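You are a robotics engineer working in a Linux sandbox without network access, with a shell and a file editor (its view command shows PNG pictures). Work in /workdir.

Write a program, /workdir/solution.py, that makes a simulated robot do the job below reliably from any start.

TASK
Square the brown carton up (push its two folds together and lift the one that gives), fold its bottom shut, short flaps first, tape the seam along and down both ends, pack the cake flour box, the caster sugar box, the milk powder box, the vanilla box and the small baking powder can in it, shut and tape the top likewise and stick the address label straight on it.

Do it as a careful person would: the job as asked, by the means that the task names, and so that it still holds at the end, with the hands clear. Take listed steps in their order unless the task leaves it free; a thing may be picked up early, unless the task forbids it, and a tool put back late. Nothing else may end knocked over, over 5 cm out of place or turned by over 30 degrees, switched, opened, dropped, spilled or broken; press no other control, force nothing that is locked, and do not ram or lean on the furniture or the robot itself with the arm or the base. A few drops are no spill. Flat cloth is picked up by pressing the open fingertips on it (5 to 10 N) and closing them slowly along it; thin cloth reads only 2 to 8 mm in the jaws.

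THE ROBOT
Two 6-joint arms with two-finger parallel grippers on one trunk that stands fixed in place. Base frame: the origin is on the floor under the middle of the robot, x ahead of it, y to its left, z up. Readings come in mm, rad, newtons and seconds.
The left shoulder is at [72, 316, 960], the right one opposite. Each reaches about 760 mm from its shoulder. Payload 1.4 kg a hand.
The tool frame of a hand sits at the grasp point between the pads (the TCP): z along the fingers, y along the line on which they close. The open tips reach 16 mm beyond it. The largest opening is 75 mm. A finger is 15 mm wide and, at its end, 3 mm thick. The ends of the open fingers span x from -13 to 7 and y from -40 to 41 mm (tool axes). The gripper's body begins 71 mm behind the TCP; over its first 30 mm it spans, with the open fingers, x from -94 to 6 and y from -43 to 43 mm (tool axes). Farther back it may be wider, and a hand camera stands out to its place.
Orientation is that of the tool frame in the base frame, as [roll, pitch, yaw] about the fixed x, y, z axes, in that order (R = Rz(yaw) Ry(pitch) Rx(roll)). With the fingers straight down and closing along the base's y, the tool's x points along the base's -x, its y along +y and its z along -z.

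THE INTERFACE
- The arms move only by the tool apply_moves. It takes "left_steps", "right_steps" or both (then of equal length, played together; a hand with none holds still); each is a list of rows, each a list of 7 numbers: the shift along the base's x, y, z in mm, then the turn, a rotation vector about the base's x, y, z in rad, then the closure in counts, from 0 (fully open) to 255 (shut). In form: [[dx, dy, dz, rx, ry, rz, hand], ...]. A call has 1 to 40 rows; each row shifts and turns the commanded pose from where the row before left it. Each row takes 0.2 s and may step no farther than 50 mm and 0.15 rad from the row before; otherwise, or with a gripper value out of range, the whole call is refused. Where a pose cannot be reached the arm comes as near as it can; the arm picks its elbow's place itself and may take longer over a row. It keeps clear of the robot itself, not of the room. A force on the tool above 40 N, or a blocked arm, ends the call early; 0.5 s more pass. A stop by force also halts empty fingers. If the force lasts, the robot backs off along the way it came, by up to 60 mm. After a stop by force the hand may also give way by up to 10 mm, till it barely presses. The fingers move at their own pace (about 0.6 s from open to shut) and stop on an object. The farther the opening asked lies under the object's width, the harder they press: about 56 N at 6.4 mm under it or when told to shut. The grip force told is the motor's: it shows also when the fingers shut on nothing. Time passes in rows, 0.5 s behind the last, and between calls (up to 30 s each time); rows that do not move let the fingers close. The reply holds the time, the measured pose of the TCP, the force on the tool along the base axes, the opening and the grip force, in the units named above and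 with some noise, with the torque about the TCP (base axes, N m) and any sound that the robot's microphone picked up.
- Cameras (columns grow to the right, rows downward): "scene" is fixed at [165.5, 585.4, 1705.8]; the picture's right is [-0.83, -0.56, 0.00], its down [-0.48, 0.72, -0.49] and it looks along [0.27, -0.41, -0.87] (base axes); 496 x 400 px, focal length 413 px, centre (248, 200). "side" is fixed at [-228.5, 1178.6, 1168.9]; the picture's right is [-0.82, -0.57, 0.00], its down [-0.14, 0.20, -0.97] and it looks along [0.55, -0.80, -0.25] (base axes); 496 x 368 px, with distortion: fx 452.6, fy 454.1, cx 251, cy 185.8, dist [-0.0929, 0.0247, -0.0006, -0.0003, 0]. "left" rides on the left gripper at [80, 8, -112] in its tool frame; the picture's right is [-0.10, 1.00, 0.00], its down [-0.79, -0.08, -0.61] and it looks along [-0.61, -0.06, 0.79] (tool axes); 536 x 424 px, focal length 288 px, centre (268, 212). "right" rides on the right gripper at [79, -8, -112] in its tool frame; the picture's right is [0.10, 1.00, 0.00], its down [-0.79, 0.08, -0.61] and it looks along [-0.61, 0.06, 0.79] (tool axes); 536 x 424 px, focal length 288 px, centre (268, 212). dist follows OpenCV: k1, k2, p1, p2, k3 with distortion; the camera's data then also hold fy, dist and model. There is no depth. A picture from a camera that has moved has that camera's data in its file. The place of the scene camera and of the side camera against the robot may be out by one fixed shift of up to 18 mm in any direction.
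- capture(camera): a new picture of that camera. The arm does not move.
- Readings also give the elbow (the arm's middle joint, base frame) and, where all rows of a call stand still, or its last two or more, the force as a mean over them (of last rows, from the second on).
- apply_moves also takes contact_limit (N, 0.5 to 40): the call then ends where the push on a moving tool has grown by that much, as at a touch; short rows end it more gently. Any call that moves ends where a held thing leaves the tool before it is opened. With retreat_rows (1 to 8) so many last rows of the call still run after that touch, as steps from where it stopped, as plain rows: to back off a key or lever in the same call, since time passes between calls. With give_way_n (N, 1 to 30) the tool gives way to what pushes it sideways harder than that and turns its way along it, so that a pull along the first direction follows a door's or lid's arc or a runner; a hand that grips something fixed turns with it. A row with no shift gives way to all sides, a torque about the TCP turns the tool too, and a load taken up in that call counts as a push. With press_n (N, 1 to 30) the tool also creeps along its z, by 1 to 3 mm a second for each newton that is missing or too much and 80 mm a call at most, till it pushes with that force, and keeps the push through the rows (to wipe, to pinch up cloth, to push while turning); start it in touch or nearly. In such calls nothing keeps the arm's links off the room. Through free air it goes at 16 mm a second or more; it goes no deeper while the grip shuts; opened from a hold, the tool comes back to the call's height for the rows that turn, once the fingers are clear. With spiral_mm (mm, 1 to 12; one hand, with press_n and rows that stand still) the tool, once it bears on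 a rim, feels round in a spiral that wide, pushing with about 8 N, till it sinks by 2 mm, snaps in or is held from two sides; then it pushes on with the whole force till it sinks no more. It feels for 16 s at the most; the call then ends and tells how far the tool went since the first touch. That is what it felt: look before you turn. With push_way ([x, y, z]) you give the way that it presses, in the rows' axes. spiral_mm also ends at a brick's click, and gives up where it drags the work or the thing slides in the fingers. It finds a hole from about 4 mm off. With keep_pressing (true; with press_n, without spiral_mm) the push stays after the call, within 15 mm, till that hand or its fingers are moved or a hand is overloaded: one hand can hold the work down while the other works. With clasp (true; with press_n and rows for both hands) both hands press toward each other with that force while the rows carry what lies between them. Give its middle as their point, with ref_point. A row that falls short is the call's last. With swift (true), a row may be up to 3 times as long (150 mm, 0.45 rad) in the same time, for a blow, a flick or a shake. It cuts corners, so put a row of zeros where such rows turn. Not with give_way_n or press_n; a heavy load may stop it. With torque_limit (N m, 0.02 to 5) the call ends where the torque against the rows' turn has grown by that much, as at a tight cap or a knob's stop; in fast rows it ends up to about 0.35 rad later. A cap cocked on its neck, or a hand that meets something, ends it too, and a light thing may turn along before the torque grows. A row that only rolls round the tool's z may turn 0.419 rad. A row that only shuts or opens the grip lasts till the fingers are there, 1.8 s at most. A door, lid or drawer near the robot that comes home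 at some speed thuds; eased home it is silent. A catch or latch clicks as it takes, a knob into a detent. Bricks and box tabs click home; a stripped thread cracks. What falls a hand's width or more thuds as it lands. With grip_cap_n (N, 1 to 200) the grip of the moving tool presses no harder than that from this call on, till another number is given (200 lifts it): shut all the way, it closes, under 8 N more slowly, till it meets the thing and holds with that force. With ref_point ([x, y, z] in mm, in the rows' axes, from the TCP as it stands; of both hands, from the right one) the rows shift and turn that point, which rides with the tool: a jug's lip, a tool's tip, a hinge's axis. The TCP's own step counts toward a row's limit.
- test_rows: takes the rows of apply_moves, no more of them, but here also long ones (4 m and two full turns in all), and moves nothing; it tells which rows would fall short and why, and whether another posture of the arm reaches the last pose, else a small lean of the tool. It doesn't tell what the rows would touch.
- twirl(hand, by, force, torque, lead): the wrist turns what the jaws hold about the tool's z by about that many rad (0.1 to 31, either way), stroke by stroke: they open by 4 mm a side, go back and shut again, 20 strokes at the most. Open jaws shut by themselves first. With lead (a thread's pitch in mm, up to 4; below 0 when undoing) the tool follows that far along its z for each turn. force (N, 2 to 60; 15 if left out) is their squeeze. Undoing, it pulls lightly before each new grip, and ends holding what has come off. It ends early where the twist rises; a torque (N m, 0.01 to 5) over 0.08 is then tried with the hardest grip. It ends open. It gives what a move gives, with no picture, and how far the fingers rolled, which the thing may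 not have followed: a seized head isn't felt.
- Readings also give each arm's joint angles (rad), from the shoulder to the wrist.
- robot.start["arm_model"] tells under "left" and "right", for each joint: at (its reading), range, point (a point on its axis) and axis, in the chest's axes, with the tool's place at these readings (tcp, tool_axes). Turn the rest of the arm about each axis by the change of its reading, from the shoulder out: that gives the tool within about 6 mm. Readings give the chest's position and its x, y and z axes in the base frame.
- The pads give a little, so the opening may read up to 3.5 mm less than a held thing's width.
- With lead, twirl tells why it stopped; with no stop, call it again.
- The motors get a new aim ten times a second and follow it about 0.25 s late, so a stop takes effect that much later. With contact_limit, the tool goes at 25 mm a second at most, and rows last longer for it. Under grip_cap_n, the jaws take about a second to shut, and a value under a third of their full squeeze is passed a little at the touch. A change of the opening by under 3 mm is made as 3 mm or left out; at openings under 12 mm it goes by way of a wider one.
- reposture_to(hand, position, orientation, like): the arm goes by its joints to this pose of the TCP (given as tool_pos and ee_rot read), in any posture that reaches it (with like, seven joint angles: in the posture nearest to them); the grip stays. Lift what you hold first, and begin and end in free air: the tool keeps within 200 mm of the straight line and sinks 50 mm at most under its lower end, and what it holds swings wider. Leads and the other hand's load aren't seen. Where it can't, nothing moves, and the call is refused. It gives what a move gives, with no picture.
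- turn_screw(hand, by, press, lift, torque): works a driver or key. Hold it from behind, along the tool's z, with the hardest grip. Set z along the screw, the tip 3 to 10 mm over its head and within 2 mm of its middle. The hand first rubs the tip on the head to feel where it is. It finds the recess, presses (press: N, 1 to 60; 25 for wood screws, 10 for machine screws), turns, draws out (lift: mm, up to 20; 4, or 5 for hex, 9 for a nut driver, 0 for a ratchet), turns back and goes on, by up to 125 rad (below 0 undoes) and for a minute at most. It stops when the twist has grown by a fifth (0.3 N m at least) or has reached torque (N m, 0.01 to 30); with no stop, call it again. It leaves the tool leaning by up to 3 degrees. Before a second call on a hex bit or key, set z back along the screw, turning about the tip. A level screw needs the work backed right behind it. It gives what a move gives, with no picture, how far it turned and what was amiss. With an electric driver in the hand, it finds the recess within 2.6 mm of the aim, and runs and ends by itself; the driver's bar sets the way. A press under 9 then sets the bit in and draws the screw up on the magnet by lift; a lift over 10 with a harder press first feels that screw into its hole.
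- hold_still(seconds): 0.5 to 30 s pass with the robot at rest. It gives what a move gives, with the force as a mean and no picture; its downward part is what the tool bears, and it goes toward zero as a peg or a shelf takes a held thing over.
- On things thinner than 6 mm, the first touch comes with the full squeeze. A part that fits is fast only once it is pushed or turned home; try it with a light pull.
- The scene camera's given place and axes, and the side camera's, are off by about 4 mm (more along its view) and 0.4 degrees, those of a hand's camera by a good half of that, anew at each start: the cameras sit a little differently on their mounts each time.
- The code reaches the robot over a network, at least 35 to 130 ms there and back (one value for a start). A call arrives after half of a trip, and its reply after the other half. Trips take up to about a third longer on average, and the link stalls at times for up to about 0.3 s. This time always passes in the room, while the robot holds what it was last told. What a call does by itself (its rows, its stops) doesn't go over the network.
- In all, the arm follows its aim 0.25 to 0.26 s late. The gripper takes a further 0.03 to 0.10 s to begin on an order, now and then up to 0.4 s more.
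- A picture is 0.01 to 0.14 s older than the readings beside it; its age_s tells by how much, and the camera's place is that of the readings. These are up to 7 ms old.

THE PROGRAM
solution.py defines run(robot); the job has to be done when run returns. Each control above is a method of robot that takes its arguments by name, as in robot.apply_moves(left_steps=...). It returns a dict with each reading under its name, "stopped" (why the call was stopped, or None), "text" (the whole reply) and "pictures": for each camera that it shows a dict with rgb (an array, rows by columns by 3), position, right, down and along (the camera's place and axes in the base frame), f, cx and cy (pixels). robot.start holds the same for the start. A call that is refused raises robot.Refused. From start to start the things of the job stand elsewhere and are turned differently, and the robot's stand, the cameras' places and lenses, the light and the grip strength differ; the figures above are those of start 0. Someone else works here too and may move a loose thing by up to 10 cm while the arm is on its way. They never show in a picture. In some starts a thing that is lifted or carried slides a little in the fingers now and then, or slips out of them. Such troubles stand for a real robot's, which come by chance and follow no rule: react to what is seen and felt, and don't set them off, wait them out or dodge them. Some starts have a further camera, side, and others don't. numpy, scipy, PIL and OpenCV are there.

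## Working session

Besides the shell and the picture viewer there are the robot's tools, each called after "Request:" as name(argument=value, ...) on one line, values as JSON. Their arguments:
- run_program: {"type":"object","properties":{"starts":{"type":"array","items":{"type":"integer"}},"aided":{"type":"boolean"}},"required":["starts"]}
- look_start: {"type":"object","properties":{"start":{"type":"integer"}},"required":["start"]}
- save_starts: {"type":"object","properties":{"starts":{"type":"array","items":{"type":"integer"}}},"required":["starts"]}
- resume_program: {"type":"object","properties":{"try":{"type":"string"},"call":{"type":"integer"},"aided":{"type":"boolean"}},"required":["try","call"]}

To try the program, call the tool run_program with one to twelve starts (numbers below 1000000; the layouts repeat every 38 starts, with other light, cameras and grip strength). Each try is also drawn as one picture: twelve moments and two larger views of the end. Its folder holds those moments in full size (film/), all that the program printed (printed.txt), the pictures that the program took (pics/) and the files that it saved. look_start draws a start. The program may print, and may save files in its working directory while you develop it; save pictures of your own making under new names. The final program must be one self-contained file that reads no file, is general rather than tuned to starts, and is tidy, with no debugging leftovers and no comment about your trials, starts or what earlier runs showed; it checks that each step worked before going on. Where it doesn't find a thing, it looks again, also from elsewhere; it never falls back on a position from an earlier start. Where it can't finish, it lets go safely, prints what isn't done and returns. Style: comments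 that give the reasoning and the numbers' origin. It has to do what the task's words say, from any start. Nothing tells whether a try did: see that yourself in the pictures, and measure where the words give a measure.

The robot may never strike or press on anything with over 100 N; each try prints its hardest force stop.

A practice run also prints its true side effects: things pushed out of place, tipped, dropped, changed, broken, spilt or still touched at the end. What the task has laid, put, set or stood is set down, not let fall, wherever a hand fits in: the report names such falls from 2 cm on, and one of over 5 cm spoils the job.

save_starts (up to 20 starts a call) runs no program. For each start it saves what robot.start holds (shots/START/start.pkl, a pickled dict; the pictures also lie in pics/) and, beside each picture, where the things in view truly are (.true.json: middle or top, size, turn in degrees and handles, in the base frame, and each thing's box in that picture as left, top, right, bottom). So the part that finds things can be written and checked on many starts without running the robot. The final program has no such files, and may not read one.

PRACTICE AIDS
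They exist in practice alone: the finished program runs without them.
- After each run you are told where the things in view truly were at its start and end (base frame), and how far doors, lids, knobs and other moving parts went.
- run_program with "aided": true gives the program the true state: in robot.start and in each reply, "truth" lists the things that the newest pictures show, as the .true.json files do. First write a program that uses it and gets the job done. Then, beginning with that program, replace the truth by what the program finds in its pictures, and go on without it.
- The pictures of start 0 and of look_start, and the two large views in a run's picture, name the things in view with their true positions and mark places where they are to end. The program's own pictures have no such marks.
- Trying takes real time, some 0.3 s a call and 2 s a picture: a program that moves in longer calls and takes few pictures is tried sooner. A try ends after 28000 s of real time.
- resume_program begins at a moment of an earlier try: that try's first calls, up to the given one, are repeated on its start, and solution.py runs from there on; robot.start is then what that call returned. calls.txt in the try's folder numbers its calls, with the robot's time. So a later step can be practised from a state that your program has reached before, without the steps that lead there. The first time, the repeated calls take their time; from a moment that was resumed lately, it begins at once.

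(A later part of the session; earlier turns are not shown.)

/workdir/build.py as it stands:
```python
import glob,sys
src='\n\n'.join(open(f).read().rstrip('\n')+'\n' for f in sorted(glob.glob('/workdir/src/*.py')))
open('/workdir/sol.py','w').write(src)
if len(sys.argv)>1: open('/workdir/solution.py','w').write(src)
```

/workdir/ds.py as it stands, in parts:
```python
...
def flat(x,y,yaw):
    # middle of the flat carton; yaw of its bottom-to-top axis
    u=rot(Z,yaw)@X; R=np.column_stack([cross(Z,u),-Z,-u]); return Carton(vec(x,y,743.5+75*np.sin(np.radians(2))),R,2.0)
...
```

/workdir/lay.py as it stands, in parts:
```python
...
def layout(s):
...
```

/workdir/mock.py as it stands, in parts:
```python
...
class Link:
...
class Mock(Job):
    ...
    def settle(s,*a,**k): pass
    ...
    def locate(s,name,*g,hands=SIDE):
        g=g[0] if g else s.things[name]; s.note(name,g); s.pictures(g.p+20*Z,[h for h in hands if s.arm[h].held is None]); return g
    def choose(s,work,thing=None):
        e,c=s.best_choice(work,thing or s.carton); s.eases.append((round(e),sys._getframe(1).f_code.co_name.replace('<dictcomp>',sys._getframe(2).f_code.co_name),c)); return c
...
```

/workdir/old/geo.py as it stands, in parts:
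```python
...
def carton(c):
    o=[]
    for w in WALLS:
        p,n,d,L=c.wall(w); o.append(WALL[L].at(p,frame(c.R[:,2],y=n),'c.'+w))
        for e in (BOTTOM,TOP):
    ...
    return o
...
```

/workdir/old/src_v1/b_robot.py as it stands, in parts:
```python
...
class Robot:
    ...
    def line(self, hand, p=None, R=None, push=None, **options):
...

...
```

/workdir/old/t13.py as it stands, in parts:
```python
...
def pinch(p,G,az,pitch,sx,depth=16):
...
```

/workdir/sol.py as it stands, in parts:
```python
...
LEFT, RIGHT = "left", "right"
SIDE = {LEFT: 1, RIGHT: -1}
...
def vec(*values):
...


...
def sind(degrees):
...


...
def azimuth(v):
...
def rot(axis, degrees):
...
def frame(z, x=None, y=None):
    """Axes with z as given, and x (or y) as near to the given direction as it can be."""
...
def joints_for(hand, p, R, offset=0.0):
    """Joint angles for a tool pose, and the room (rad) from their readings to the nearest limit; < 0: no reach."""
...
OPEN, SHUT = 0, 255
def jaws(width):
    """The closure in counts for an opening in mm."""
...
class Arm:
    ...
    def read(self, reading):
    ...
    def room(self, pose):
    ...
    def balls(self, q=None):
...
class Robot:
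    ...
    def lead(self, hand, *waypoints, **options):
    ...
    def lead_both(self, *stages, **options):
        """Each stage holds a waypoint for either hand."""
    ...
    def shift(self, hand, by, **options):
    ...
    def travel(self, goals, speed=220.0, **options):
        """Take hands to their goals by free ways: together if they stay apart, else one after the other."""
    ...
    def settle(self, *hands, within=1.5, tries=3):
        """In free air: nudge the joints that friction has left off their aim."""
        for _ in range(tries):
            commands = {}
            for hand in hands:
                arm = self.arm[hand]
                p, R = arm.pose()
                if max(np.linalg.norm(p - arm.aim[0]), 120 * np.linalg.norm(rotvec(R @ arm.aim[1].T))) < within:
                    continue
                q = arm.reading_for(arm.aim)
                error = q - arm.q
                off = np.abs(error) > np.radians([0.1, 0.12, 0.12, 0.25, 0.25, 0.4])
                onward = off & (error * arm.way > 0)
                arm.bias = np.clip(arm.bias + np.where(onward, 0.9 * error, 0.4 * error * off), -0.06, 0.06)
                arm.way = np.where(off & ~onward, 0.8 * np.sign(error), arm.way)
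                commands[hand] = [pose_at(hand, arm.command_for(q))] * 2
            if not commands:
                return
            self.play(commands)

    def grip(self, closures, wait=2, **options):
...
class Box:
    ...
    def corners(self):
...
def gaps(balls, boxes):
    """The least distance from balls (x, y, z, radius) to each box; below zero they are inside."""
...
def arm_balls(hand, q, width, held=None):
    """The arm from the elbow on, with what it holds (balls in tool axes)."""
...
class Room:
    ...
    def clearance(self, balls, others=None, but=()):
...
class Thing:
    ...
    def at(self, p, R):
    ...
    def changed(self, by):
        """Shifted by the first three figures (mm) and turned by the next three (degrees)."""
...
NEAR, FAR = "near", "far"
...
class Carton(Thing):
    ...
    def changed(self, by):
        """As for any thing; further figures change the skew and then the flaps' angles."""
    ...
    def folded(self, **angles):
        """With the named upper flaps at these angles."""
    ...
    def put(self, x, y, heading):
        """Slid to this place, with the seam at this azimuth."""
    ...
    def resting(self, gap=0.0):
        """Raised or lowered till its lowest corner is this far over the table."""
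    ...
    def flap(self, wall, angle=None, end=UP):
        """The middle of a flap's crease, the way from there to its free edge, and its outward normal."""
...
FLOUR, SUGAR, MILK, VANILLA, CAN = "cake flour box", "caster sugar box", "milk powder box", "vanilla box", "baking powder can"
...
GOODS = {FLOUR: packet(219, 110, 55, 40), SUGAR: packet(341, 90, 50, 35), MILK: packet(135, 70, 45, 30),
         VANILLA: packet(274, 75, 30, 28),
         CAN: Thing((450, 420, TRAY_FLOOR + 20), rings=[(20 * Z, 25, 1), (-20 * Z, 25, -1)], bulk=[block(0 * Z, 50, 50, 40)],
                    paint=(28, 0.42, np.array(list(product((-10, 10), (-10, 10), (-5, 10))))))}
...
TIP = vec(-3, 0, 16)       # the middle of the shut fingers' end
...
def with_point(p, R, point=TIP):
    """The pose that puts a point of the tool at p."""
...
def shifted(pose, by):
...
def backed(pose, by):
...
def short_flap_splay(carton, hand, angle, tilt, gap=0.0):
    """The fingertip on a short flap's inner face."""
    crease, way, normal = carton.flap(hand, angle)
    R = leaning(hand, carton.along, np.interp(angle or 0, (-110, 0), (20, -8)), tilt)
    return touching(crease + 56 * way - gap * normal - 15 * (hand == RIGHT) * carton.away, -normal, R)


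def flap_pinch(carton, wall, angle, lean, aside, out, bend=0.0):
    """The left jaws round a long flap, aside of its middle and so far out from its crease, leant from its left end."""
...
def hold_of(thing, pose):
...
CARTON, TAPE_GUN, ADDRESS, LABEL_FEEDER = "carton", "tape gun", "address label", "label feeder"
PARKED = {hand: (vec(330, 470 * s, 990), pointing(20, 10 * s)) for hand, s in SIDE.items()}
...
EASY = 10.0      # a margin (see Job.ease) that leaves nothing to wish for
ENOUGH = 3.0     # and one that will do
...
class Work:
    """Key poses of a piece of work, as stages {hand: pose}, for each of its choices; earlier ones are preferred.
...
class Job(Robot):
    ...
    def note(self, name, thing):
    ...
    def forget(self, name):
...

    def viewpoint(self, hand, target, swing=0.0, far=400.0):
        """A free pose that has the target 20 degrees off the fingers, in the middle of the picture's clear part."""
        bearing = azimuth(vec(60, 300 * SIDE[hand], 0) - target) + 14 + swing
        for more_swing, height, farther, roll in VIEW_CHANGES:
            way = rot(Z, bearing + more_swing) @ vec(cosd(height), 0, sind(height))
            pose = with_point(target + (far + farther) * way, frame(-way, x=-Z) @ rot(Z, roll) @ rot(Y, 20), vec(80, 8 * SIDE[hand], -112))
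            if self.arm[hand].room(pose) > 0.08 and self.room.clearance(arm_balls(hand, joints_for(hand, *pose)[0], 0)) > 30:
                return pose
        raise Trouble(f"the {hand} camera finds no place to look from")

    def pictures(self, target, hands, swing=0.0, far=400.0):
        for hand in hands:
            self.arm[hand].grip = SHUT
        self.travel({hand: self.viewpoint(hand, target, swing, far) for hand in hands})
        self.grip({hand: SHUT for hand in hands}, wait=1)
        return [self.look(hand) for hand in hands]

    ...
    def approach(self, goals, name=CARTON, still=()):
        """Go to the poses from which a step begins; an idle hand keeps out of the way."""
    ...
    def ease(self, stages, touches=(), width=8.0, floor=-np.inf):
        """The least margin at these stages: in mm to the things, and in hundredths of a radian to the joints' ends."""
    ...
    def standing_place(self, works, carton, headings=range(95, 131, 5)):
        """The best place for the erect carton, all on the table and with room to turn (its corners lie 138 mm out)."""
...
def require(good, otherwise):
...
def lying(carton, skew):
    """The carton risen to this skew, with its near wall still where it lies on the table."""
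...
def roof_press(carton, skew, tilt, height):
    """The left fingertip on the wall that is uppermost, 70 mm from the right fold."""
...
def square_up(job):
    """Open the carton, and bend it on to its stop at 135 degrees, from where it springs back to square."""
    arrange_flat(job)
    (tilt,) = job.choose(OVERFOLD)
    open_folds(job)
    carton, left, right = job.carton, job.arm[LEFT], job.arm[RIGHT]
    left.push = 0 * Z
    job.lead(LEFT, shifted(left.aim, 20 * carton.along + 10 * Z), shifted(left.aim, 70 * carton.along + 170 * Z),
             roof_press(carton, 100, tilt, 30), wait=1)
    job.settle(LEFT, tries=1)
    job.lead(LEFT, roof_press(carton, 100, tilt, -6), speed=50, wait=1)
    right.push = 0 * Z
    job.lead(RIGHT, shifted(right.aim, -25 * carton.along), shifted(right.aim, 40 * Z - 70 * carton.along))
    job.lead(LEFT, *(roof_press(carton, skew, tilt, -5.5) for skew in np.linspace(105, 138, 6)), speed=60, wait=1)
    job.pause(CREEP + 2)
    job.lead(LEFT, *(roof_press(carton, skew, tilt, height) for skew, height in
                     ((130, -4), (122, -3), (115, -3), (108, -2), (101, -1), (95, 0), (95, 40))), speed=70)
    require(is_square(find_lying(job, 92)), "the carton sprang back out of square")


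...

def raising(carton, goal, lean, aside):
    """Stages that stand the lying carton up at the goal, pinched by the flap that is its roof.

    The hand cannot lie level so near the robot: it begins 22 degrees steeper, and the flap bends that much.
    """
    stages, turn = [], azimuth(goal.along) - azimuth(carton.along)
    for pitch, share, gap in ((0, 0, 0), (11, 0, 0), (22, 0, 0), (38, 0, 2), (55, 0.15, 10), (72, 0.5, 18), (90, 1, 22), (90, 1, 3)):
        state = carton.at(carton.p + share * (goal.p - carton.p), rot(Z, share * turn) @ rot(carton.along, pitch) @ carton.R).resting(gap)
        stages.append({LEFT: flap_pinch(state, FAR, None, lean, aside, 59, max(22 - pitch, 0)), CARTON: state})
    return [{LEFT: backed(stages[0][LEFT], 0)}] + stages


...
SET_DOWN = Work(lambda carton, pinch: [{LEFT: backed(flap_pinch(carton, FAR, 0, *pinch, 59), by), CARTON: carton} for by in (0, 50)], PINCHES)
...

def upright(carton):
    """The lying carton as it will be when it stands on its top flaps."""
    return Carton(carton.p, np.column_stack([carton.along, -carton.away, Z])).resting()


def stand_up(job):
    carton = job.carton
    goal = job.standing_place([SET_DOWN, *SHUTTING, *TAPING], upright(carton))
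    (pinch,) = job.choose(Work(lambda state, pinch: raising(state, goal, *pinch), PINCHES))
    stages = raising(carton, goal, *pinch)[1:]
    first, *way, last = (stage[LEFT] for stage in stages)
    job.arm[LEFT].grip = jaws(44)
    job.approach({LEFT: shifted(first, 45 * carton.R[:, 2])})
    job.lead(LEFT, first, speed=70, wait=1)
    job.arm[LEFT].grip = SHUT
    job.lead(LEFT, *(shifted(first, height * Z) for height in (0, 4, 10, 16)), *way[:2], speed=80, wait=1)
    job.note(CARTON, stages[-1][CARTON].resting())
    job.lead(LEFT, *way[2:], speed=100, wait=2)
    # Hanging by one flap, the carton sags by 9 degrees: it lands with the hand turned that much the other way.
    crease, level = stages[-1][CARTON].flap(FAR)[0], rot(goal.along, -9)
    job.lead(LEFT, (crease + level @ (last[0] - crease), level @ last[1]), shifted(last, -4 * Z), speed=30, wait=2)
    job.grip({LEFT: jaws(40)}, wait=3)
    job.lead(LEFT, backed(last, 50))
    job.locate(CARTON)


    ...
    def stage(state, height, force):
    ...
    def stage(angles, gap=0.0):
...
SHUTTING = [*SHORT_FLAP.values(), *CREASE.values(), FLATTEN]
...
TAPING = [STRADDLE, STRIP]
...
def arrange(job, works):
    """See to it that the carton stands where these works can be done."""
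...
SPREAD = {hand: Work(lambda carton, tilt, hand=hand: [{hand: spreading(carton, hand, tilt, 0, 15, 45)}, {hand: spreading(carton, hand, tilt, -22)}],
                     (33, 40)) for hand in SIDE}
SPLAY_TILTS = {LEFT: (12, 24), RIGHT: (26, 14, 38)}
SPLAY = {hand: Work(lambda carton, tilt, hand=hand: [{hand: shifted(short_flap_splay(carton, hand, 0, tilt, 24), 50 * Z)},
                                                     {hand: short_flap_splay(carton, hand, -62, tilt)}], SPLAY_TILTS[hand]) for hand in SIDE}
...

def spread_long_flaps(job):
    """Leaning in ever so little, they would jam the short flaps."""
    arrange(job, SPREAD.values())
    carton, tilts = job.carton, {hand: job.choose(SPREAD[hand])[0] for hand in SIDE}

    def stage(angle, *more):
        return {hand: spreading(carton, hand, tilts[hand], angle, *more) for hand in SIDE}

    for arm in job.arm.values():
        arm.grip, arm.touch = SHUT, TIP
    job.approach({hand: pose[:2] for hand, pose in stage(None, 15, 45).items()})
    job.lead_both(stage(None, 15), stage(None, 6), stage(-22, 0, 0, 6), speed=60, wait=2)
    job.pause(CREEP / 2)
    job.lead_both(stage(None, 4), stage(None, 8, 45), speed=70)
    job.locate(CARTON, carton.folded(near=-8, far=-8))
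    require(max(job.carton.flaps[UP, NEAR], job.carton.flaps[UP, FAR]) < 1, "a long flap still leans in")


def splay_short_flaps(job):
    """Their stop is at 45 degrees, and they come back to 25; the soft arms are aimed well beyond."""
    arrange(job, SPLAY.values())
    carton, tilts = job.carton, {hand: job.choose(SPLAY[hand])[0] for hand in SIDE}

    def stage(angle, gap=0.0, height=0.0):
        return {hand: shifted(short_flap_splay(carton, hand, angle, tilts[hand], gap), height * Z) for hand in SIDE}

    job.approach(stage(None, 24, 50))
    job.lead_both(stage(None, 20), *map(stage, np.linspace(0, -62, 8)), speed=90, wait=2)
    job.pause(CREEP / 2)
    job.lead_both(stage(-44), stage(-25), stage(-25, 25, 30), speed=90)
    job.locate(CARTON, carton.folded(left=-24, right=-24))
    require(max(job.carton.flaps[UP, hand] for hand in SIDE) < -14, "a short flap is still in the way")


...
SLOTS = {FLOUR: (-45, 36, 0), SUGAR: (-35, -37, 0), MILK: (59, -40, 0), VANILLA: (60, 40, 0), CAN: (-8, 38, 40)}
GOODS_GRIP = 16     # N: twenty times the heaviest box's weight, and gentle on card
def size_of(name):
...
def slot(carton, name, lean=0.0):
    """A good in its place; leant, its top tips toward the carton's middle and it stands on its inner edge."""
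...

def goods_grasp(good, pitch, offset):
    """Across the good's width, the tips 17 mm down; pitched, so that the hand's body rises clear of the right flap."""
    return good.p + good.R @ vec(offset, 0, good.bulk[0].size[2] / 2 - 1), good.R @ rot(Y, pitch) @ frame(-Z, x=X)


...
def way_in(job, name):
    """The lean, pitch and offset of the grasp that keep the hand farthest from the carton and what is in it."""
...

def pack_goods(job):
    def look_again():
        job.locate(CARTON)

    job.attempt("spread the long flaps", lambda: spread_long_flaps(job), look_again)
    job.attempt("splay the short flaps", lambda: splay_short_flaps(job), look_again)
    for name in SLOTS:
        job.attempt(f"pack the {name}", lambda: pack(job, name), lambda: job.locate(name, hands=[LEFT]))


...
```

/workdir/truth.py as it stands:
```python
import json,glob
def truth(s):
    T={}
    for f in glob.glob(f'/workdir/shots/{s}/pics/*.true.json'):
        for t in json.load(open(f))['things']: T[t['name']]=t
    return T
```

View /workdir/v/a.png

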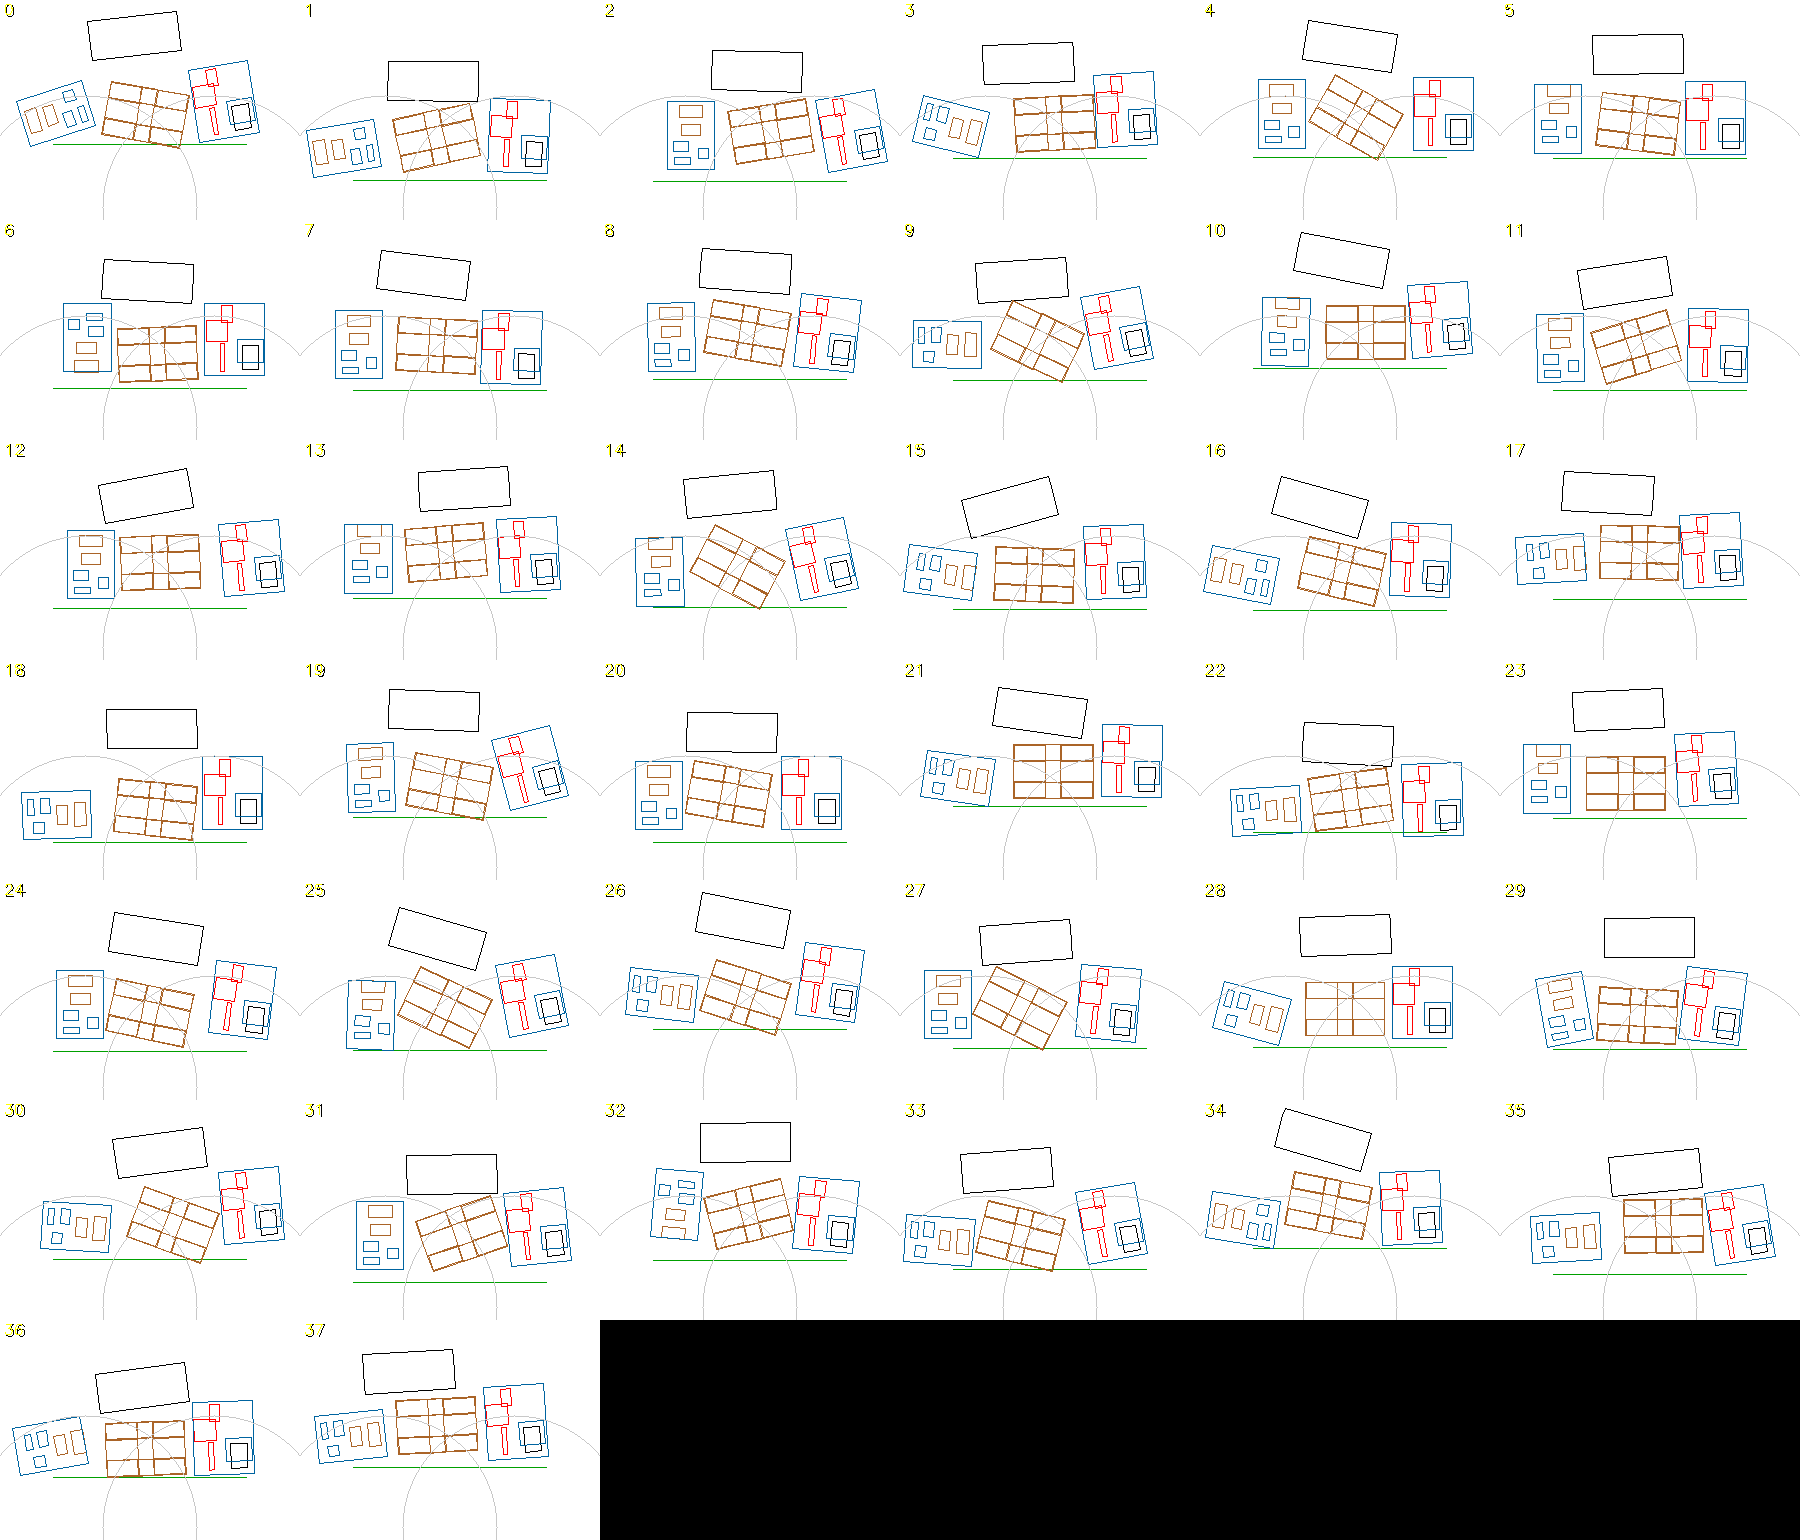

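```bash
cd /workdir; cat > t1.py <<'E'
from mock import *
j=Mock(Link(36))
def pick(carton,lean,aside,bend):
    c=lying(carton,90)
    return [{LEFT: shifted(flap_pinch(c, FAR, 0, lean,aside, 59, bend), by * carton.R[:, 2])} for by in (0,45)]
for opts in ([(34,-20,22),(34,0,22),(45,0,22),(55,20,22)], list(product((20,34,48),(-20,-70),(22,))), list(product((20,34,48),(-20,-70),(22,34)))):
  print(len(opts))
  for h in (70,85,100,115):
    rows=[]
    for x in (500,460,420,380):
        r=[]
        for y in (240,200,160,120,80,40,0):
            c=flat(x,y,h-90); c=c.at(c.p+(c.p-lying(c,90).p)*[1,1,0],c.R)
            r.append(max(j.ease(pick(c,*o)) for o in opts))
        rows.append(' '.join('%4d'%v for v in r))
    print(h,' | '.join(rows))
E
OPENBLAS_NUM_THREADS=1 python3 t1.py
```

```text
4
70  -40    2    6   13   11   24   26 |  -38   -8   -7   -1    8    8   12 |  -27  -35  -15  -14   -2   -7    3 |  -17  -32  -19  -19  -15  -16   -1
85    4   -3    3    3   14   26   40 |   -5  -18  -10   -7    5   18   33 |  -19  -22  -22  -15   -1   13   21 |  -50  -53  -22  -18   -3   11   14
100   -7    1   13   26   40   55   66 |  -19   -8    4   18   33   43   43 |  -24  -14    0   14   23   23   21 |  -25  -17   -3   11    7   11    9
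115   17   30   44   59   66   62   62 |    8   22   37   48   48   51   51 |    2   15   26   26   26   26   26 |   -4   10   14   11   10    5   14
6
70    1    2    5   12   14   27   41 |   -7   -8   -9   -2    6   20   27 |  -30  -20  -20  -12    1   16   19 |  -44  -63  -20  -13    0   10   14
85    2    2   14   28   43   58   61 |   -8   -5    7   22   32   34   35 |  -20  -10    4   19   20   21   21 |  -20   -8    5    2   14   11   14
100   20   33   48   64   65   69   69 |   12   27   42   54   54   54   52 |    8   24   29   29   29   29   29 |    6   16   14   14   10   10   10
115   56   57   65   70   66   67   74 |   50   49   58   61   57   58   58 |   38   38   38   44   44   44   44 |   23   23   23   23   23   23   23
12
70    6   12   21   19   28   40   54 |   -1    1    7   14   20   33   47 |   -3   -2   -1    3   15   28   36 |  -40   -9   -3    3   14   21   25
85   13   17   28   40   54   69   77 |    3    9   20   34   48   54   56 |   -2    5   17   31   36   37   37 |   -2    6   18   18   25   26   29
100   32   45   59   74   82   84   96 |   25   38   53   69   71   71   69 |   20   35   43   43   43   43   43 |   18   32   28   29   25   22   20
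115   66   75   72   85   81   93   94 |   59   68   65   75   74   85   83 |   52   56   56   56   56   56   52 |   38   38   38   38   38   38   35
```

```bash
cd /workdir; cat > t1.py <<'E'
from mock import *
j=Mock(Link(36))
def g(good,pitch,lean,offset=0):
    size=good.bulk[0].size; R=good.R@rot(X,lean)@rot(Y,pitch)@frame(-Z,x=X)
    p=good.p+good.R@vec(offset,0,size[2]/2-1)
    return p,R
for s in range(38):
    th=layout(s); o=[]
    for n in GOODS:
        if n not in th or n==CAN: continue
        res=[]
        for lean in (0,8,15,22):
            e=max(min(100*joints_for(LEFT,*shifted(backed(g(th[n].changed(vec(0,0,0,0,0,t)),p,l),b),h*Z))[1] for b,h in((0,0),(35,0),(35,25))) for t in(0,180) for l in {lean,-lean} for p in (20,))
            res.append(e)
            if e>8: break
        if len(res)>1: o.append('%s r%.0f %s'%(n.split()[-2],np.linalg.norm(th[n].p[:2]-(60,300)),np.int32(res)))
    if o: print(s,*o,[n for n in GOODS if n not in th])
c=upright(flat(418,60,20)); j.note(CARTON,c.put(418,60,112).folded(left=-24,right=-24,near=-8,far=-8))
for n in SLOTS: print(n,way_in(j,n)); j.packed.append(n)
E
OPENBLAS_NUM_THREADS=1 python3 t1.py
```

```text
4 flour r546 [-33   5  38] []
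5 flour r559 [-35   2  35] []
6 vanilla r516 [ 1 40] []
8 flour r534 [-17  20] []
10 flour r578 [-65 -27   6  38] []
13 flour r550 [-31   6  40] []
19 flour r532 [-15  22] []
23 flour r572 [-43  -6  24] []
27 flour r525 [ 3 40] []
32 vanilla r572 [-53 -14  19] []
cake flour box (14, 25, 0)
caster sugar box (10, 30, 0)
milk powder box (10, 25, 0)
vanilla box (18, 10, 0)
baking powder can (14, 15, 0)
```

```bash
cd /workdir; python3 - <<'E'
import re
def sub(f,a,b):
    s=open(f).read(); assert a in s,(f,a); open(f,'w').write(s.replace(a,b))
open('ed.py','w').write('''def sub(f,a,b):
    f='/workdir/src/'+f+'.py'; s=open(f).read(); assert s.count(a)==1,(f,s.count(a),a); open(f,'w').write(s.replace(a,b))
def cut(f,a,b,new):
    """replace from the start of a up to the start of b (None: end)"""
    f='/workdir/src/'+f+'.py'; s=open(f).read(); assert s.count(a)==1,(f,s.count(a),a); i=s.index(a); j=len(s) if b is None else s.index(b,i+1); open(f,'w').write(s[:i]+new+s[j:])
''')
from ed import sub,cut
cut('h_erect','def raising(','def upright(','''def raising(carton, goal, lean, aside, bend):
    """Stages that stand the lying carton up at the goal, pinched by the flap that is its roof.

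    The hand cannot lie level so near the robot: it begins steeper by bend degrees, and the flap bends that much.
    """
    stages, turn = [], azimuth(goal.along) - azimuth(carton.along)
    for pitch, share, gap in ((0, 0, 0), (11, 0, 0), (22, 0, 0), (38, 0, 2), (55, 0.15, 10), (72, 0.5, 18), (90, 1, 22), (90, 1, 3)):
        state = carton.at(carton.p + share * (goal.p - carton.p), rot(Z, share * turn) @ rot(carton.along, pitch) @ carton.R).resting(gap)
        stages.append({LEFT: flap_pinch(state, FAR, None, lean, aside, 59, max(bend - pitch, 0)), CARTON: state})
    return stages


PINCHES = [(lean, aside, bend) for bend in (22, 34) for aside in (-20, -65, 20) for lean in (34, 20, 48)]
PICK_UP = Work(lambda carton, pinch: [{LEFT: shifted(flap_pinch(lying(carton, 90), FAR, 0, *pinch[:2], 59, pinch[2]), by * carton.R[:, 2])}
                                      for by in (0, 45)], PINCHES)


def set_down(pinches):
    return Work(lambda carton, pinch: [{LEFT: backed(flap_pinch(carton, FAR, 0, *pinch, 59), by), CARTON: carton} for by in (0, 50)],
                dict.fromkeys(pinch[:2] for pinch in pinches))


''')
sub('h_erect','''    goal = job.standing_place([SET_DOWN, *SHUTTING, *TAPING], upright(carton))
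    (pinch,) = job.choose(Work(lambda state, pinch: raising(state, goal, *pinch), PINCHES))
    stages = raising(carton, goal, *pinch)[1:]
''','''    pinches = [pinch for pinch in PINCHES if job.ease(PICK_UP.stages(carton, pinch)) > ENOUGH] or job.choose(PICK_UP)
    goal = job.standing_place([set_down(pinches), *SHUTTING, *TAPING], upright(carton))
    stages = raising(carton, goal, *job.choose(Work(lambda state, pinch: raising(state, goal, *pinch), pinches))[0])
''')
sub('h_erect','''    job.lead(LEFT, shifted(left.aim, 20 * carton.along + 10 * Z), shifted(left.aim, 70 * carton.along + 170 * Z),
             roof_press(carton, 100, tilt, 30), wait=1)
    job.settle(LEFT, tries=1)''','''    job.shift(LEFT, 15 * carton.along + 25 * Z)
    job.travel({LEFT: roof_press(carton, 100, tilt, 30)}, wait=1)
    job.settle(LEFT, tries=1)''')
sub('f_poses','np.interp(angle or 0, (-110, 0), (20, -8))','np.interp(angle or 0, (-110, 0), (20, 2))')
cut('l_pack','SPLAY_TILTS =','def spread_long_flaps','''SPLAY = Work(lambda carton, *tilts: [{hand: shifted(short_flap_splay(carton, hand, angle, tilt, gap), height * Z) for hand, tilt in zip(SIDE, tilts)}
                                     for angle, gap, height in ((0, 20, 45), (-62, 0, 0))], (12, 24), (26, 38, 14))
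OPENING = [*SPREAD.values(), SPLAY]


''')
sub('l_pack','''    arrange(job, SPLAY.values())
    carton, tilts = job.carton, {hand: job.choose(SPLAY[hand])[0] for hand in SIDE}''','''    arrange(job, [SPLAY])
    carton, tilts = job.carton, dict(zip(SIDE, job.choose(SPLAY)))''')
sub('l_pack','stage(None, 24, 50)','stage(None, 20, 45)')
sub('l_pack','job.lead_both(stage(None, 20), *map','job.lead_both(stage(None, 16), *map')
cut('l_pack','def goods_grasp(','def pack_goods(','''def goods_grasp(good, pitch, offset, depth=17.0):
    """Across the good's width, the tips so deep; pitched, so that the hand's body rises clear of the right flap."""
    return good.p + good.R @ vec(offset, 0, good.bulk[0].size[2] / 2 + 16 - depth), good.R @ rot(Y, pitch) @ frame(-Z, x=X)


def lowering(carton, name, lean, grasp, heights):
    good = slot(carton, name, lean)
    return [shifted(goods_grasp(good, *grasp), min(height, 185 - SLOTS[name][2]) * good.R[:, 2]) for height in heights]


PACKING = [Work(lambda carton, name=name: [{LEFT: pose} for pose in lowering(carton, name, 12, (25, 0), (0, 185))]) for name in SLOTS]


def way_in(job, name):
    """The lean, and the grasp's pitch and offset, that keep the hand farthest from the carton and what is in it."""
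    boxes = job.carton.boxes() + [box for packed in job.packed for box in slot(job.carton, packed).boxes()]

    def score(choice):
        poses = lowering(job.carton, name, choice[0], choice[1:], (0, 25, 50, 80, 110, 185))
        gap = min(gaps(arm_balls(LEFT, joints_for(LEFT, *pose)[0], size_of(name)[1] + 6), boxes).min() for pose in poses[:-1])
        return min(gap, 8) - 0.05 * choice[0] - 0.1 * choice[2] + 300 * min(0, *(job.arm[LEFT].room(pose) - 0.05 for pose in poses))

    return max(product((10, 14, 18), range(30, 4, -5), (0,) if name == CAN else (0, 12, 22)), key=score)


def picking(good, pitch, offset, turn, cant):
    """Poses at a good, and before and over it. A hand that is canted sideways reaches farther; the good then tips into line."""
    good = good.changed(vec(0, 0, 0, 0, 0, turn))
    pose, tip = goods_grasp(good, pitch, offset), rot(good.R[:, 0], cant)
    grasp = with_point(pose[0] + pose[1] @ TIP, tip @ pose[1])
    return grasp, shifted(grasp, 32 * tip[:, 2]), shifted(grasp, 42 * tip[:, 2] + 15 * Z)


def take_good(job, name, pitch, offset):
    """Lift a good off the tray, and return how deep the fingertips have it."""
    arm, size, good = job.arm[LEFT], size_of(name), job.things[name]

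    def score(choice):
        turn, cant, spare = choice
        stages = [{LEFT: pose} for pose in picking(good, pitch, offset, turn, cant)]
        return min(EASY, job.ease(stages, (name, "tray", "table"), size[1] + spare)) + spare / 4 - abs(cant) / 4

    turn, cant, spare = max(product(range(0, 360, 20 if name == CAN else 180), (0, -7, 7, -14, 14, -20, 20), (22, 14)), key=score)
    grasp, before, over = picking(good, pitch, offset, turn, cant)
    arm.grip = jaws(size[1] + spare)
    job.approach({LEFT: over}, name)
    job.lead(LEFT, before, wait=1)
    job.settle(LEFT, tries=2)
    job.lead(LEFT, grasp, speed=60, wait=1)
    job.grip({LEFT: SHUT}, wait=6, grip_cap_n=GOODS_GRIP)
    require(abs(arm.width + 1 - size[1]) < 4, "the fingers missed it")
    depth = 17 + size[1] / 2 * sind(abs(cant))
    held = Box(*hold_of(job.forget(name), goods_grasp(good, pitch, offset, depth)), size)
    if turn == 180 or name == CAN:
        held = Box(*hold_of(GOODS[name], goods_grasp(GOODS[name], pitch, offset, depth)), size)
    arm.held, arm.load = np.column_stack([held.corners(), np.full(8, 4)]), (size.prod() / 170000, held.p)
    job.lead(LEFT, before, over, speed=100)
    return depth


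def pack(job, name):
    arrange(job, [PACKING[list(SLOTS).index(name)]])
    arm, size, (lean, pitch, offset) = job.arm[LEFT], size_of(name), way_in(job, name)
    depth = take_good(job, name, pitch, offset)
    high, low, down, clear = lowering(job.carton, name, lean, (pitch, offset, depth), (185, 25, -1, 175))
    job.approach({LEFT: high})
    job.lead(LEFT, low, speed=90, wait=1)
    job.settle(LEFT, tries=1)
    job.lead(LEFT, down, speed=40, wait=1)
    arm.held, arm.load = None, (0.0, 0 * Z)
    job.grip({LEFT: jaws(size[1] + 9)}, wait=3)
    job.lead(LEFT, clear, speed=100, grip_cap_n=200)
    job.packed.append(name)
    job.locate(CARTON)


''')
sub('l_pack','''    held = Box(*hold_of(job.forget(name), goods_grasp(good, pitch, offset, depth)), size)
    if turn == 180 or name == CAN:
        held = Box(*hold_of(GOODS[name], goods_grasp(GOODS[name], pitch, offset, depth)), size)
''','''    held = Box(*hold_of(job.forget(name), goods_grasp(good, pitch, offset, depth)), size)
''')
sub('g_job','def viewpoint(self, hand, target, swing=0.0, far=400.0):','def viewpoint(self, hand, target, swing, far, others):')
sub('g_job','self.room.clearance(arm_balls(hand, joints_for(hand, *pose)[0], 0)) > 30','self.room.clearance(arm_balls(hand, joints_for(hand, *pose)[0], 0), others) > 35')
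cut('g_job','''        for hand in hands:
            self.arm[hand].grip = SHUT
        self.travel({hand: self.viewpoint''','        self.grip({hand: SHUT for hand in hands}, wait=1)','''        goals = {hand: PARKED[hand] for hand in SIDE if self.arm[hand].held is None}
        others = None
        for hand in hands:
            self.arm[hand].grip, goals[hand] = SHUT, self.viewpoint(hand, target, swing, far, others)
            others = self.arm[hand].balls(joints_for(hand, *goals[hand])[0])
        self.travel(goals)
''')
E
cat > mall.sh <<'E'
cd /workdir; export OPENBLAS_NUM_THREADS=1; python3 build.py; rm -f v/m0.txt v/m1.txt
python3 mock.py "list(${1:-range(38)})[::2]" > v/m0.txt 2>&1 &
python3 mock.py "list(${1:-range(38)})[1::2]" > v/m1.txt 2>&1; wait; cat v/m0.txt v/m1.txt | sort -n
E
UPTO=4 bash mall.sh
```

```text
0 e352 from 491,21,80 507,114,80 478,0,110 | low | near | 5s
1 e184 from 385,63,102 373,145,88 382,20,110 | low | near open_folds:r|tape gun=2 go:r|tape gun=1 | 6s
2 e179 from 413,-98,99 421,-4,85 418,-20,110 | low arrange_flat=-8 | near arrange_flat:r|tape gun=-8 | 5s
3 e286 from 451,-23,93 431,120,93 430,40,115 | low | near | 5s
4 e291 from 478,-29,60 525,53,60 454,20,115 | low | near | 4s
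5 e288 from 450,55,83 446,167,111 430,40,115 | low | near | 7s
6 e240 from 401,-36,92 401,57,99 406,0,110 | low open_folds=2 | near go:r|board=-1 open_folds:r|board=-1 open_folds:r|tape gun=2 go:r|tape gun=0 go:l|tray=1 | 6s
7 e232 from 441,61,87 416,171,115 430,60,120 | low | near | 8s
8 e281 from 500,12,80 538,98,66 454,20,115 | low | near | 6s
9 e280 from 460,58,65 433,127,79 406,80,125 | low | near | 4s
10 e334 from 501,-73,90 524,31,76 478,0,110 | low | near | 5s
11 e232 from 435,64,107 426,151,114 418,40,115 | low | near | 8s
12 e240 from 455,-48,92 448,-2,85 442,-20,110 | low | near | 8s
13 e287 from 502,18,95 471,108,109 454,20,115 | low | near | 8s
14 e245 from 435,58,62 514,134,69 430,40,115 | low | near | 11s
15 e233 from 397,73,88 427,174,109 418,40,115 | low | near | 9s
16 e230 from 414,38,77 435,130,77 370,120,120 | low | near | 3s
17 e281 from 501,49,89 404,177,103 430,60,120 | low | near go:r|tape gun=2 | 5s
18 e176 from 330,-26,84 385,80,84 418,40,115 | low arrange_flat=-5 | near arrange_flat:r|robot=-5 open_folds:r|tape gun=1 go:r|tape gun=0 | 7s
19 e290 from 438,3,79 456,96,79 430,40,115 | low | near | 3s
20 e176 from 402,99,80 388,165,108 418,60,120 | low open_folds=2 | near go:r|tape gun=1 go:r|board=2 open_folds:r|tape gun=1 open_folds:r|board=2 | 6s
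21 e341 from 507,-16,90 507,79,90 478,0,110 | low open_folds=5 | near go:r|board=-1 open_folds:r|board=1 open_folds:r|tape gun=1 go:r|tape gun=1 | 5s
22 e220 from 375,-4,98 385,54,84 370,-20,105 | low open_folds=-2 | near open_folds:r|robot=-3 go:r|robot=-3 go:r|tape gun=-9 go:r|board=-4 open_folds:r|tape gun=-9 open_folds:r|board=-3 | 4s
23 e287 from 450,113,90 450,208,90 FAIL stand_carton: there is no place on the table where the arms can do the next steps @['stand_up', 'standing_place', 'best_place'] | low open_folds=3 | near | 2s
24 e228 from 406,1,78 512,42,71 466,0,110 | low | near | 10s
25 e230 from 431,24,65 501,74,65 430,40,115 | low | near | 11s
26 e328 from 480,20,72 433,125,100 454,20,115 | low | near | 5s
27 e242 from 428,141,63 381,212,91 382,120,120 | low | near | 5s
28 e245 from 425,22,90 425,117,90 430,40,115 | low open_folds=3 | near go:r|board=-1 open_folds:r|board=-1 | 5s
29 e236 from 394,58,87 440,151,80 370,100,120 | low open_folds=-2 | near go:r|board=-3 open_folds:r|board=-3 go:l|tray=1 | 3s
30 e280 from 443,-105,70 476,-17,70 478,-20,110 | low | near | 5s
31 e174 from 403,-55,109 407,64,88 394,20,110 | low | near | 6s
32 e278 from 494,5,104 516,97,104 454,20,115 | low | near | 6s
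33 e237 from 393,139,76 393,174,90 394,80,120 | low | near | 6s
34 e334 from 533,100,79 536,169,79 454,40,115 | low | near | 6s
35 e213 from 438,-63,91 437,32,91 406,0,110 | low open_folds=4 | near go:r|board=-1 open_folds:r|board=0 | 5s
36 e293 from 426,20,92 422,115,92 430,40,115 | low open_folds=5 | near go:r|board=-1 open_folds:r|board=1 | 3s
37 e339 from 534,61,93 440,154,121 466,20,110 | low | near | 6s
```

```bash
cd /workdir; cp dev.py old/dev1.py; python3 - <<'E'
import truth,json
T=truth.truth(36)
for k,t in T.items(): print(json.dumps(t)[:260])
E
cat old/src_v1/d_carton.py | sed -n 1,70p; cat solution.py | head -30; ls runs/067_start0 | head -40; df -h /workdir | tail -1; du -sh runs
```

```text
{"name": "brown carton", "centre": [423.0, 95.0, 742.0], "size": [220.0, 101.0, 4.0], "yaw": -88.0, "tilt": 0, "foot_top_z": [740.0, 743.0], "box": [10, 217, 115, 249]}
{"name": "cake flour box", "centre": [457.0, 333.0, 764.0], "size": [110.0, 55.0, 40.0], "yaw": -170.0, "tilt": 0, "foot_top_z": [744.0, 784.0], "box": [194, 246, 209, 288]}
{"name": "brown carton inside", "top": [379.0, 94.0, 818.0], "size": [208.0, 138.0], "yaw": -88.0}
{"name": "caster sugar box", "centre": [442.0, 417.0, 761.0], "size": [90.0, 50.0, 35.0], "yaw": -170.0, "tilt": 0, "foot_top_z": [744.0, 779.0], "box": [200, 223, 249, 278]}
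{"name": "milk powder box", "centre": [472.0, 500.0, 759.0], "size": [70.0, 45.0, 30.0], "yaw": -170.0, "tilt": 0, "foot_top_z": [744.0, 774.0], "box": [258, 239, 293, 281]}
{"name": "vanilla box", "centre": [455.0, 566.0, 758.0], "size": [75.0, 30.0, 28.0], "yaw": -170.0, "tilt": 0, "foot_top_z": [744.0, 772.0], "box": [300, 229, 327, 273]}
{"name": "small baking powder can", "centre": [365.0, 514.0, 764.0], "size": [50.0, 50.0, 40.0], "yaw": -170.0, "tilt": 0, "foot_top_z": [744.0, 784.0], "box": [262, 193, 296, 235]}
{"name": "address label", "centre": [393.0, -417.0, 823.0], "size": [76.0, 114.0, 0.0], "yaw": -88.0, "tilt": 0, "foot_top_z": [822.0, 824.0]}
{"name": "brown carton back bottom flap", "centre": [338.0, -57.0, 751.0], "handles": [[310.0, -94.0, 751.0]], "moves": "turns", "axis": [0.03, -1.0, 0.0], "pivot": [377.0, -56.0, 751.0], "now": 0.0, "shut_open": [90.0, 0.0], "box": [0, 214, 11, 229]}
{"name": "brown carton front bottom flap", "centre": [334.0, 92.0, 742.0], "handles": [[304.0, 127.0, 742.0]], "moves": "turns", "axis": [-0.03, 1.0, 0.0], "pivot": [373.0, 93.0, 742.0], "now": 0.0, "shut_open": [90.0, 0.0], "box": [0, 179, 94, 225]}
{"name": "brown carton left bottom flap", "centre": [337.0, 128.0, 748.0], "handles": [[308.0, 103.0, 749.0]], "moves": "turns", "axis": [0.03, -1.0, 0.03], "pivot": [376.0, 129.0, 748.0], "now": 0.0, "shut_open": [90.0, 0.0], "box": [0, 182, 94, 229]}
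{"name": "brown carton back wall", "centre": [427.0, -55.0, 751.0], "moves": "turns", "axis": [-1.0, -0.03, 0.0], "pivot": [430.0, -165.0, 749.0], "now": 178.0, "shut_open": [90.0, 0.0], "box": [0, 227, 47, 270]}
{"name": "brown carton left wall", "centre": [422.0, 130.0, 748.0], "moves": "turns", "axis": [-1.0, -0.03, 0.0], "pivot": [424.0, 55.0, 749.0], "now": 2.0, "shut_open": [90.0, 0.0], "box": [14, 220, 114, 266]}
{"name": "brown carton back top flap", "centre": [516.0, -53.0, 751.0], "handles": [[546.0, -52.0, 751.0]], "moves": "turns", "axis": [-0.03, 1.0, 0.0], "pivot": [478.0, -54.0, 751.0], "now": 0.0, "shut_open": [90.0, 0.0], "box": [0, 268, 67, 295]}
{"name": "brown carton front top flap", "centre": [512.0, 97.0, 742.0], "handles": [[542.0, 98.0, 742.0]], "moves": "turns", "axis": [0.03, -1.0, 0.0], "pivot": [474.0, 96.0, 742.0], "now": 0.0, "shut_open": [90.0, 0.0]}
{"name": "brown carton left top flap", "centre": [507.0, 132.0, 748.0], "handles": [[537.0, 133.0, 748.0]], "moves": "turns", "axis": [-0.03, 1.0, -0.03], "pivot": [469.0, 131.0, 748.0], "now": 0.0, "shut_open": [90.0, 0.0], "box": [47, 261, 101, 291]}
# ----------------------------------------------------------------------------------------------
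# The carton: four walls round a parallelogram, and eight flaps. Sizes as measured in pictures.
# ----------------------------------------------------------------------------------------------
LONG, WIDE, HIGH, FLAP, CARD = 220.0, 150.0, 101.0, 75.0, 3.5
BOTTOM, TOP = -1, 1
FRONT, BACK = "front", "back"
WALLS = (FRONT, RIGHT, BACK, LEFT)
FLAPS = list(product((BOTTOM, TOP), WALLS))


class Carton(Thing):
    """Middle p, and axes R: along the seam (to the left), front to back wall, bottom to top.

    skew is the angle by which the end walls have risen from flat (90 degrees: square), and flaps
    holds how far each (end, wall) flap is folded in (90 degrees: shut).
    """

    def __init__(self, p, R, skew=90.0, flaps=None):
        self.p, self.R, self.skew = p, R, skew
        self.flaps = dict(flaps or {(end, wall): 0.0 for end in (BOTTOM, TOP) for wall in WALLS})

    def changed(self, by):
        """As for any thing; further figures change the skew and then the flaps' angles."""
        by = np.pad(by, (0, 15 - len(by)))
        return Carton(self.p + by[:3], turned(np.radians(by[3:6])) @ self.R, self.skew + by[6],
                      {key: self.flaps[key] + more for key, more in zip(FLAPS, by[7:])})

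    def wall(self, name):
        """The middle of a wall's inner face, its outward normal, its direction and its width."""
        along, across, up = self.R.T
        rising = across * np.sin(np.radians(self.skew)) - along * np.cos(np.radians(self.skew))
        if name in SIDE:
            return self.p + SIDE[name] * LONG / 2 * along, SIDE[name] * cross(rising, up), rising, WIDE
        s = 1 if name == BACK else -1
        return self.p + s * WIDE / 2 * rising, s * across, along, LONG

    def hinge(self, end, name):
        """The middle of a flap's crease; the short flaps' lies one card's thickness farther in."""
        return self.wall(name)[0] + end * (HIGH / 2 - CARD * (name in SIDE)) * self.R[:, 2]

    def flap(self, end, name, angle=None):
        """The way from a flap's crease to its free edge, and its outward normal."""
        angle = np.radians(self.flaps[end, name] if angle is None else angle)
        out, up = self.wall(name)[1], end * self.R[:, 2]
        return up * np.cos(angle) - out * np.sin(angle), out * np.cos(angle) + up * np.sin(angle)

    def boxes(self):
        panels = []
        for name in WALLS:
            middle, out, _, width = self.wall(name)
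            panels.append(Box(middle + CARD / 2 * out, frame(self.R[:, 2], y=out), (width, CARD, HIGH)))
            for end in (BOTTOM, TOP):
                way, normal = self.flap(end, name)
                panels.append(Box(self.hinge(end, name) + FLAP / 2 * way + CARD / 2 * normal, frame(way, y=normal),
                                  (width - 2 * CARD * (name in SIDE), CARD, FLAP)))
        return panels

    solids = boxes

    def edges(self):
        return box_edges(self.boxes())
import sys; sys.path.insert(0,'/workdir')
from dev import *
def run(robot):
    sys.stdout=open('log.txt','w',buffering=1)
    r=Robot(Link(robot)); T={t['name']:t for t in robot.start['truth']}
    cal=survey(r); print('miss',np.median(cal.miss),len(cal.miss))
    for h in SIDE: print(h,np.degrees(r.arm[h].offset))
    import glob
    for f in glob.glob('view_*.pkl'): T.update(pickle.load(open(f,'rb')).truth)
    c=T['brown carton']; Rc=rot(Z,c['yaw']+90); m=vec(*c['centre']); rec=[]
    for tilt,du in ((20,0),(0,-20)):
        P={h:(m*[1,1,0]+Rc@vec(du,70 if h==LEFT else -140,747),pointing(tilt+(12 if m[0]>500 else 0),-SIDE[h]*35)) for h in SIDE}
        at=lambda h,z:(P[h][0]+z*Z-P[h][1]@vec(7,0,16),P[h][1])
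        for h in SIDE:
            a=r.arm[h]; a.grip=SHUT
            try:
                r.travel({h:at(h,60)}); r.settle(h,tries=1); r.line(h,*at(h,25),speed=60,wait=1)
                for z in (-6,-12):
                    r.line(h,*at(h,z),speed=40,wait=2); low=min(a.point(vec(x,y,16))[2] for x in (-13,7) for y in (-3,3))
                    print(h,tilt,z,'tip',a.point(vec(7,0,16)),'low %.1f'%low,a.force); rec.append((h,z,a.q,a.force))
                r.line(h,*at(h,80)); r.travel({h:(vec(300,SIDE[h]*380,1000),pointing(20,0))})
            except Trouble as e: print(e)
    pickle.dump((rec,T),open('touch.pkl','wb'))
calls.txt
film
film.png
lag.pkl
log.txt
pics
printed.txt
solution.py
touch.pkl
view_0002.pkl
view_0003.pkl
view_0005.pkl
view_0006.pkl
view_0008.pkl
view_0009.pkl
view_0011.pkl
view_0012.pkl
view_0014.pkl
view_0015.pkl
view_0017.pkl
view_0018.pkl
view_0020.pkl
view_0021.pkl
view_0023.pkl
view_0024.pkl
/dev/vda        252G  4.2G   77G   6% /
1.9G	runs
```

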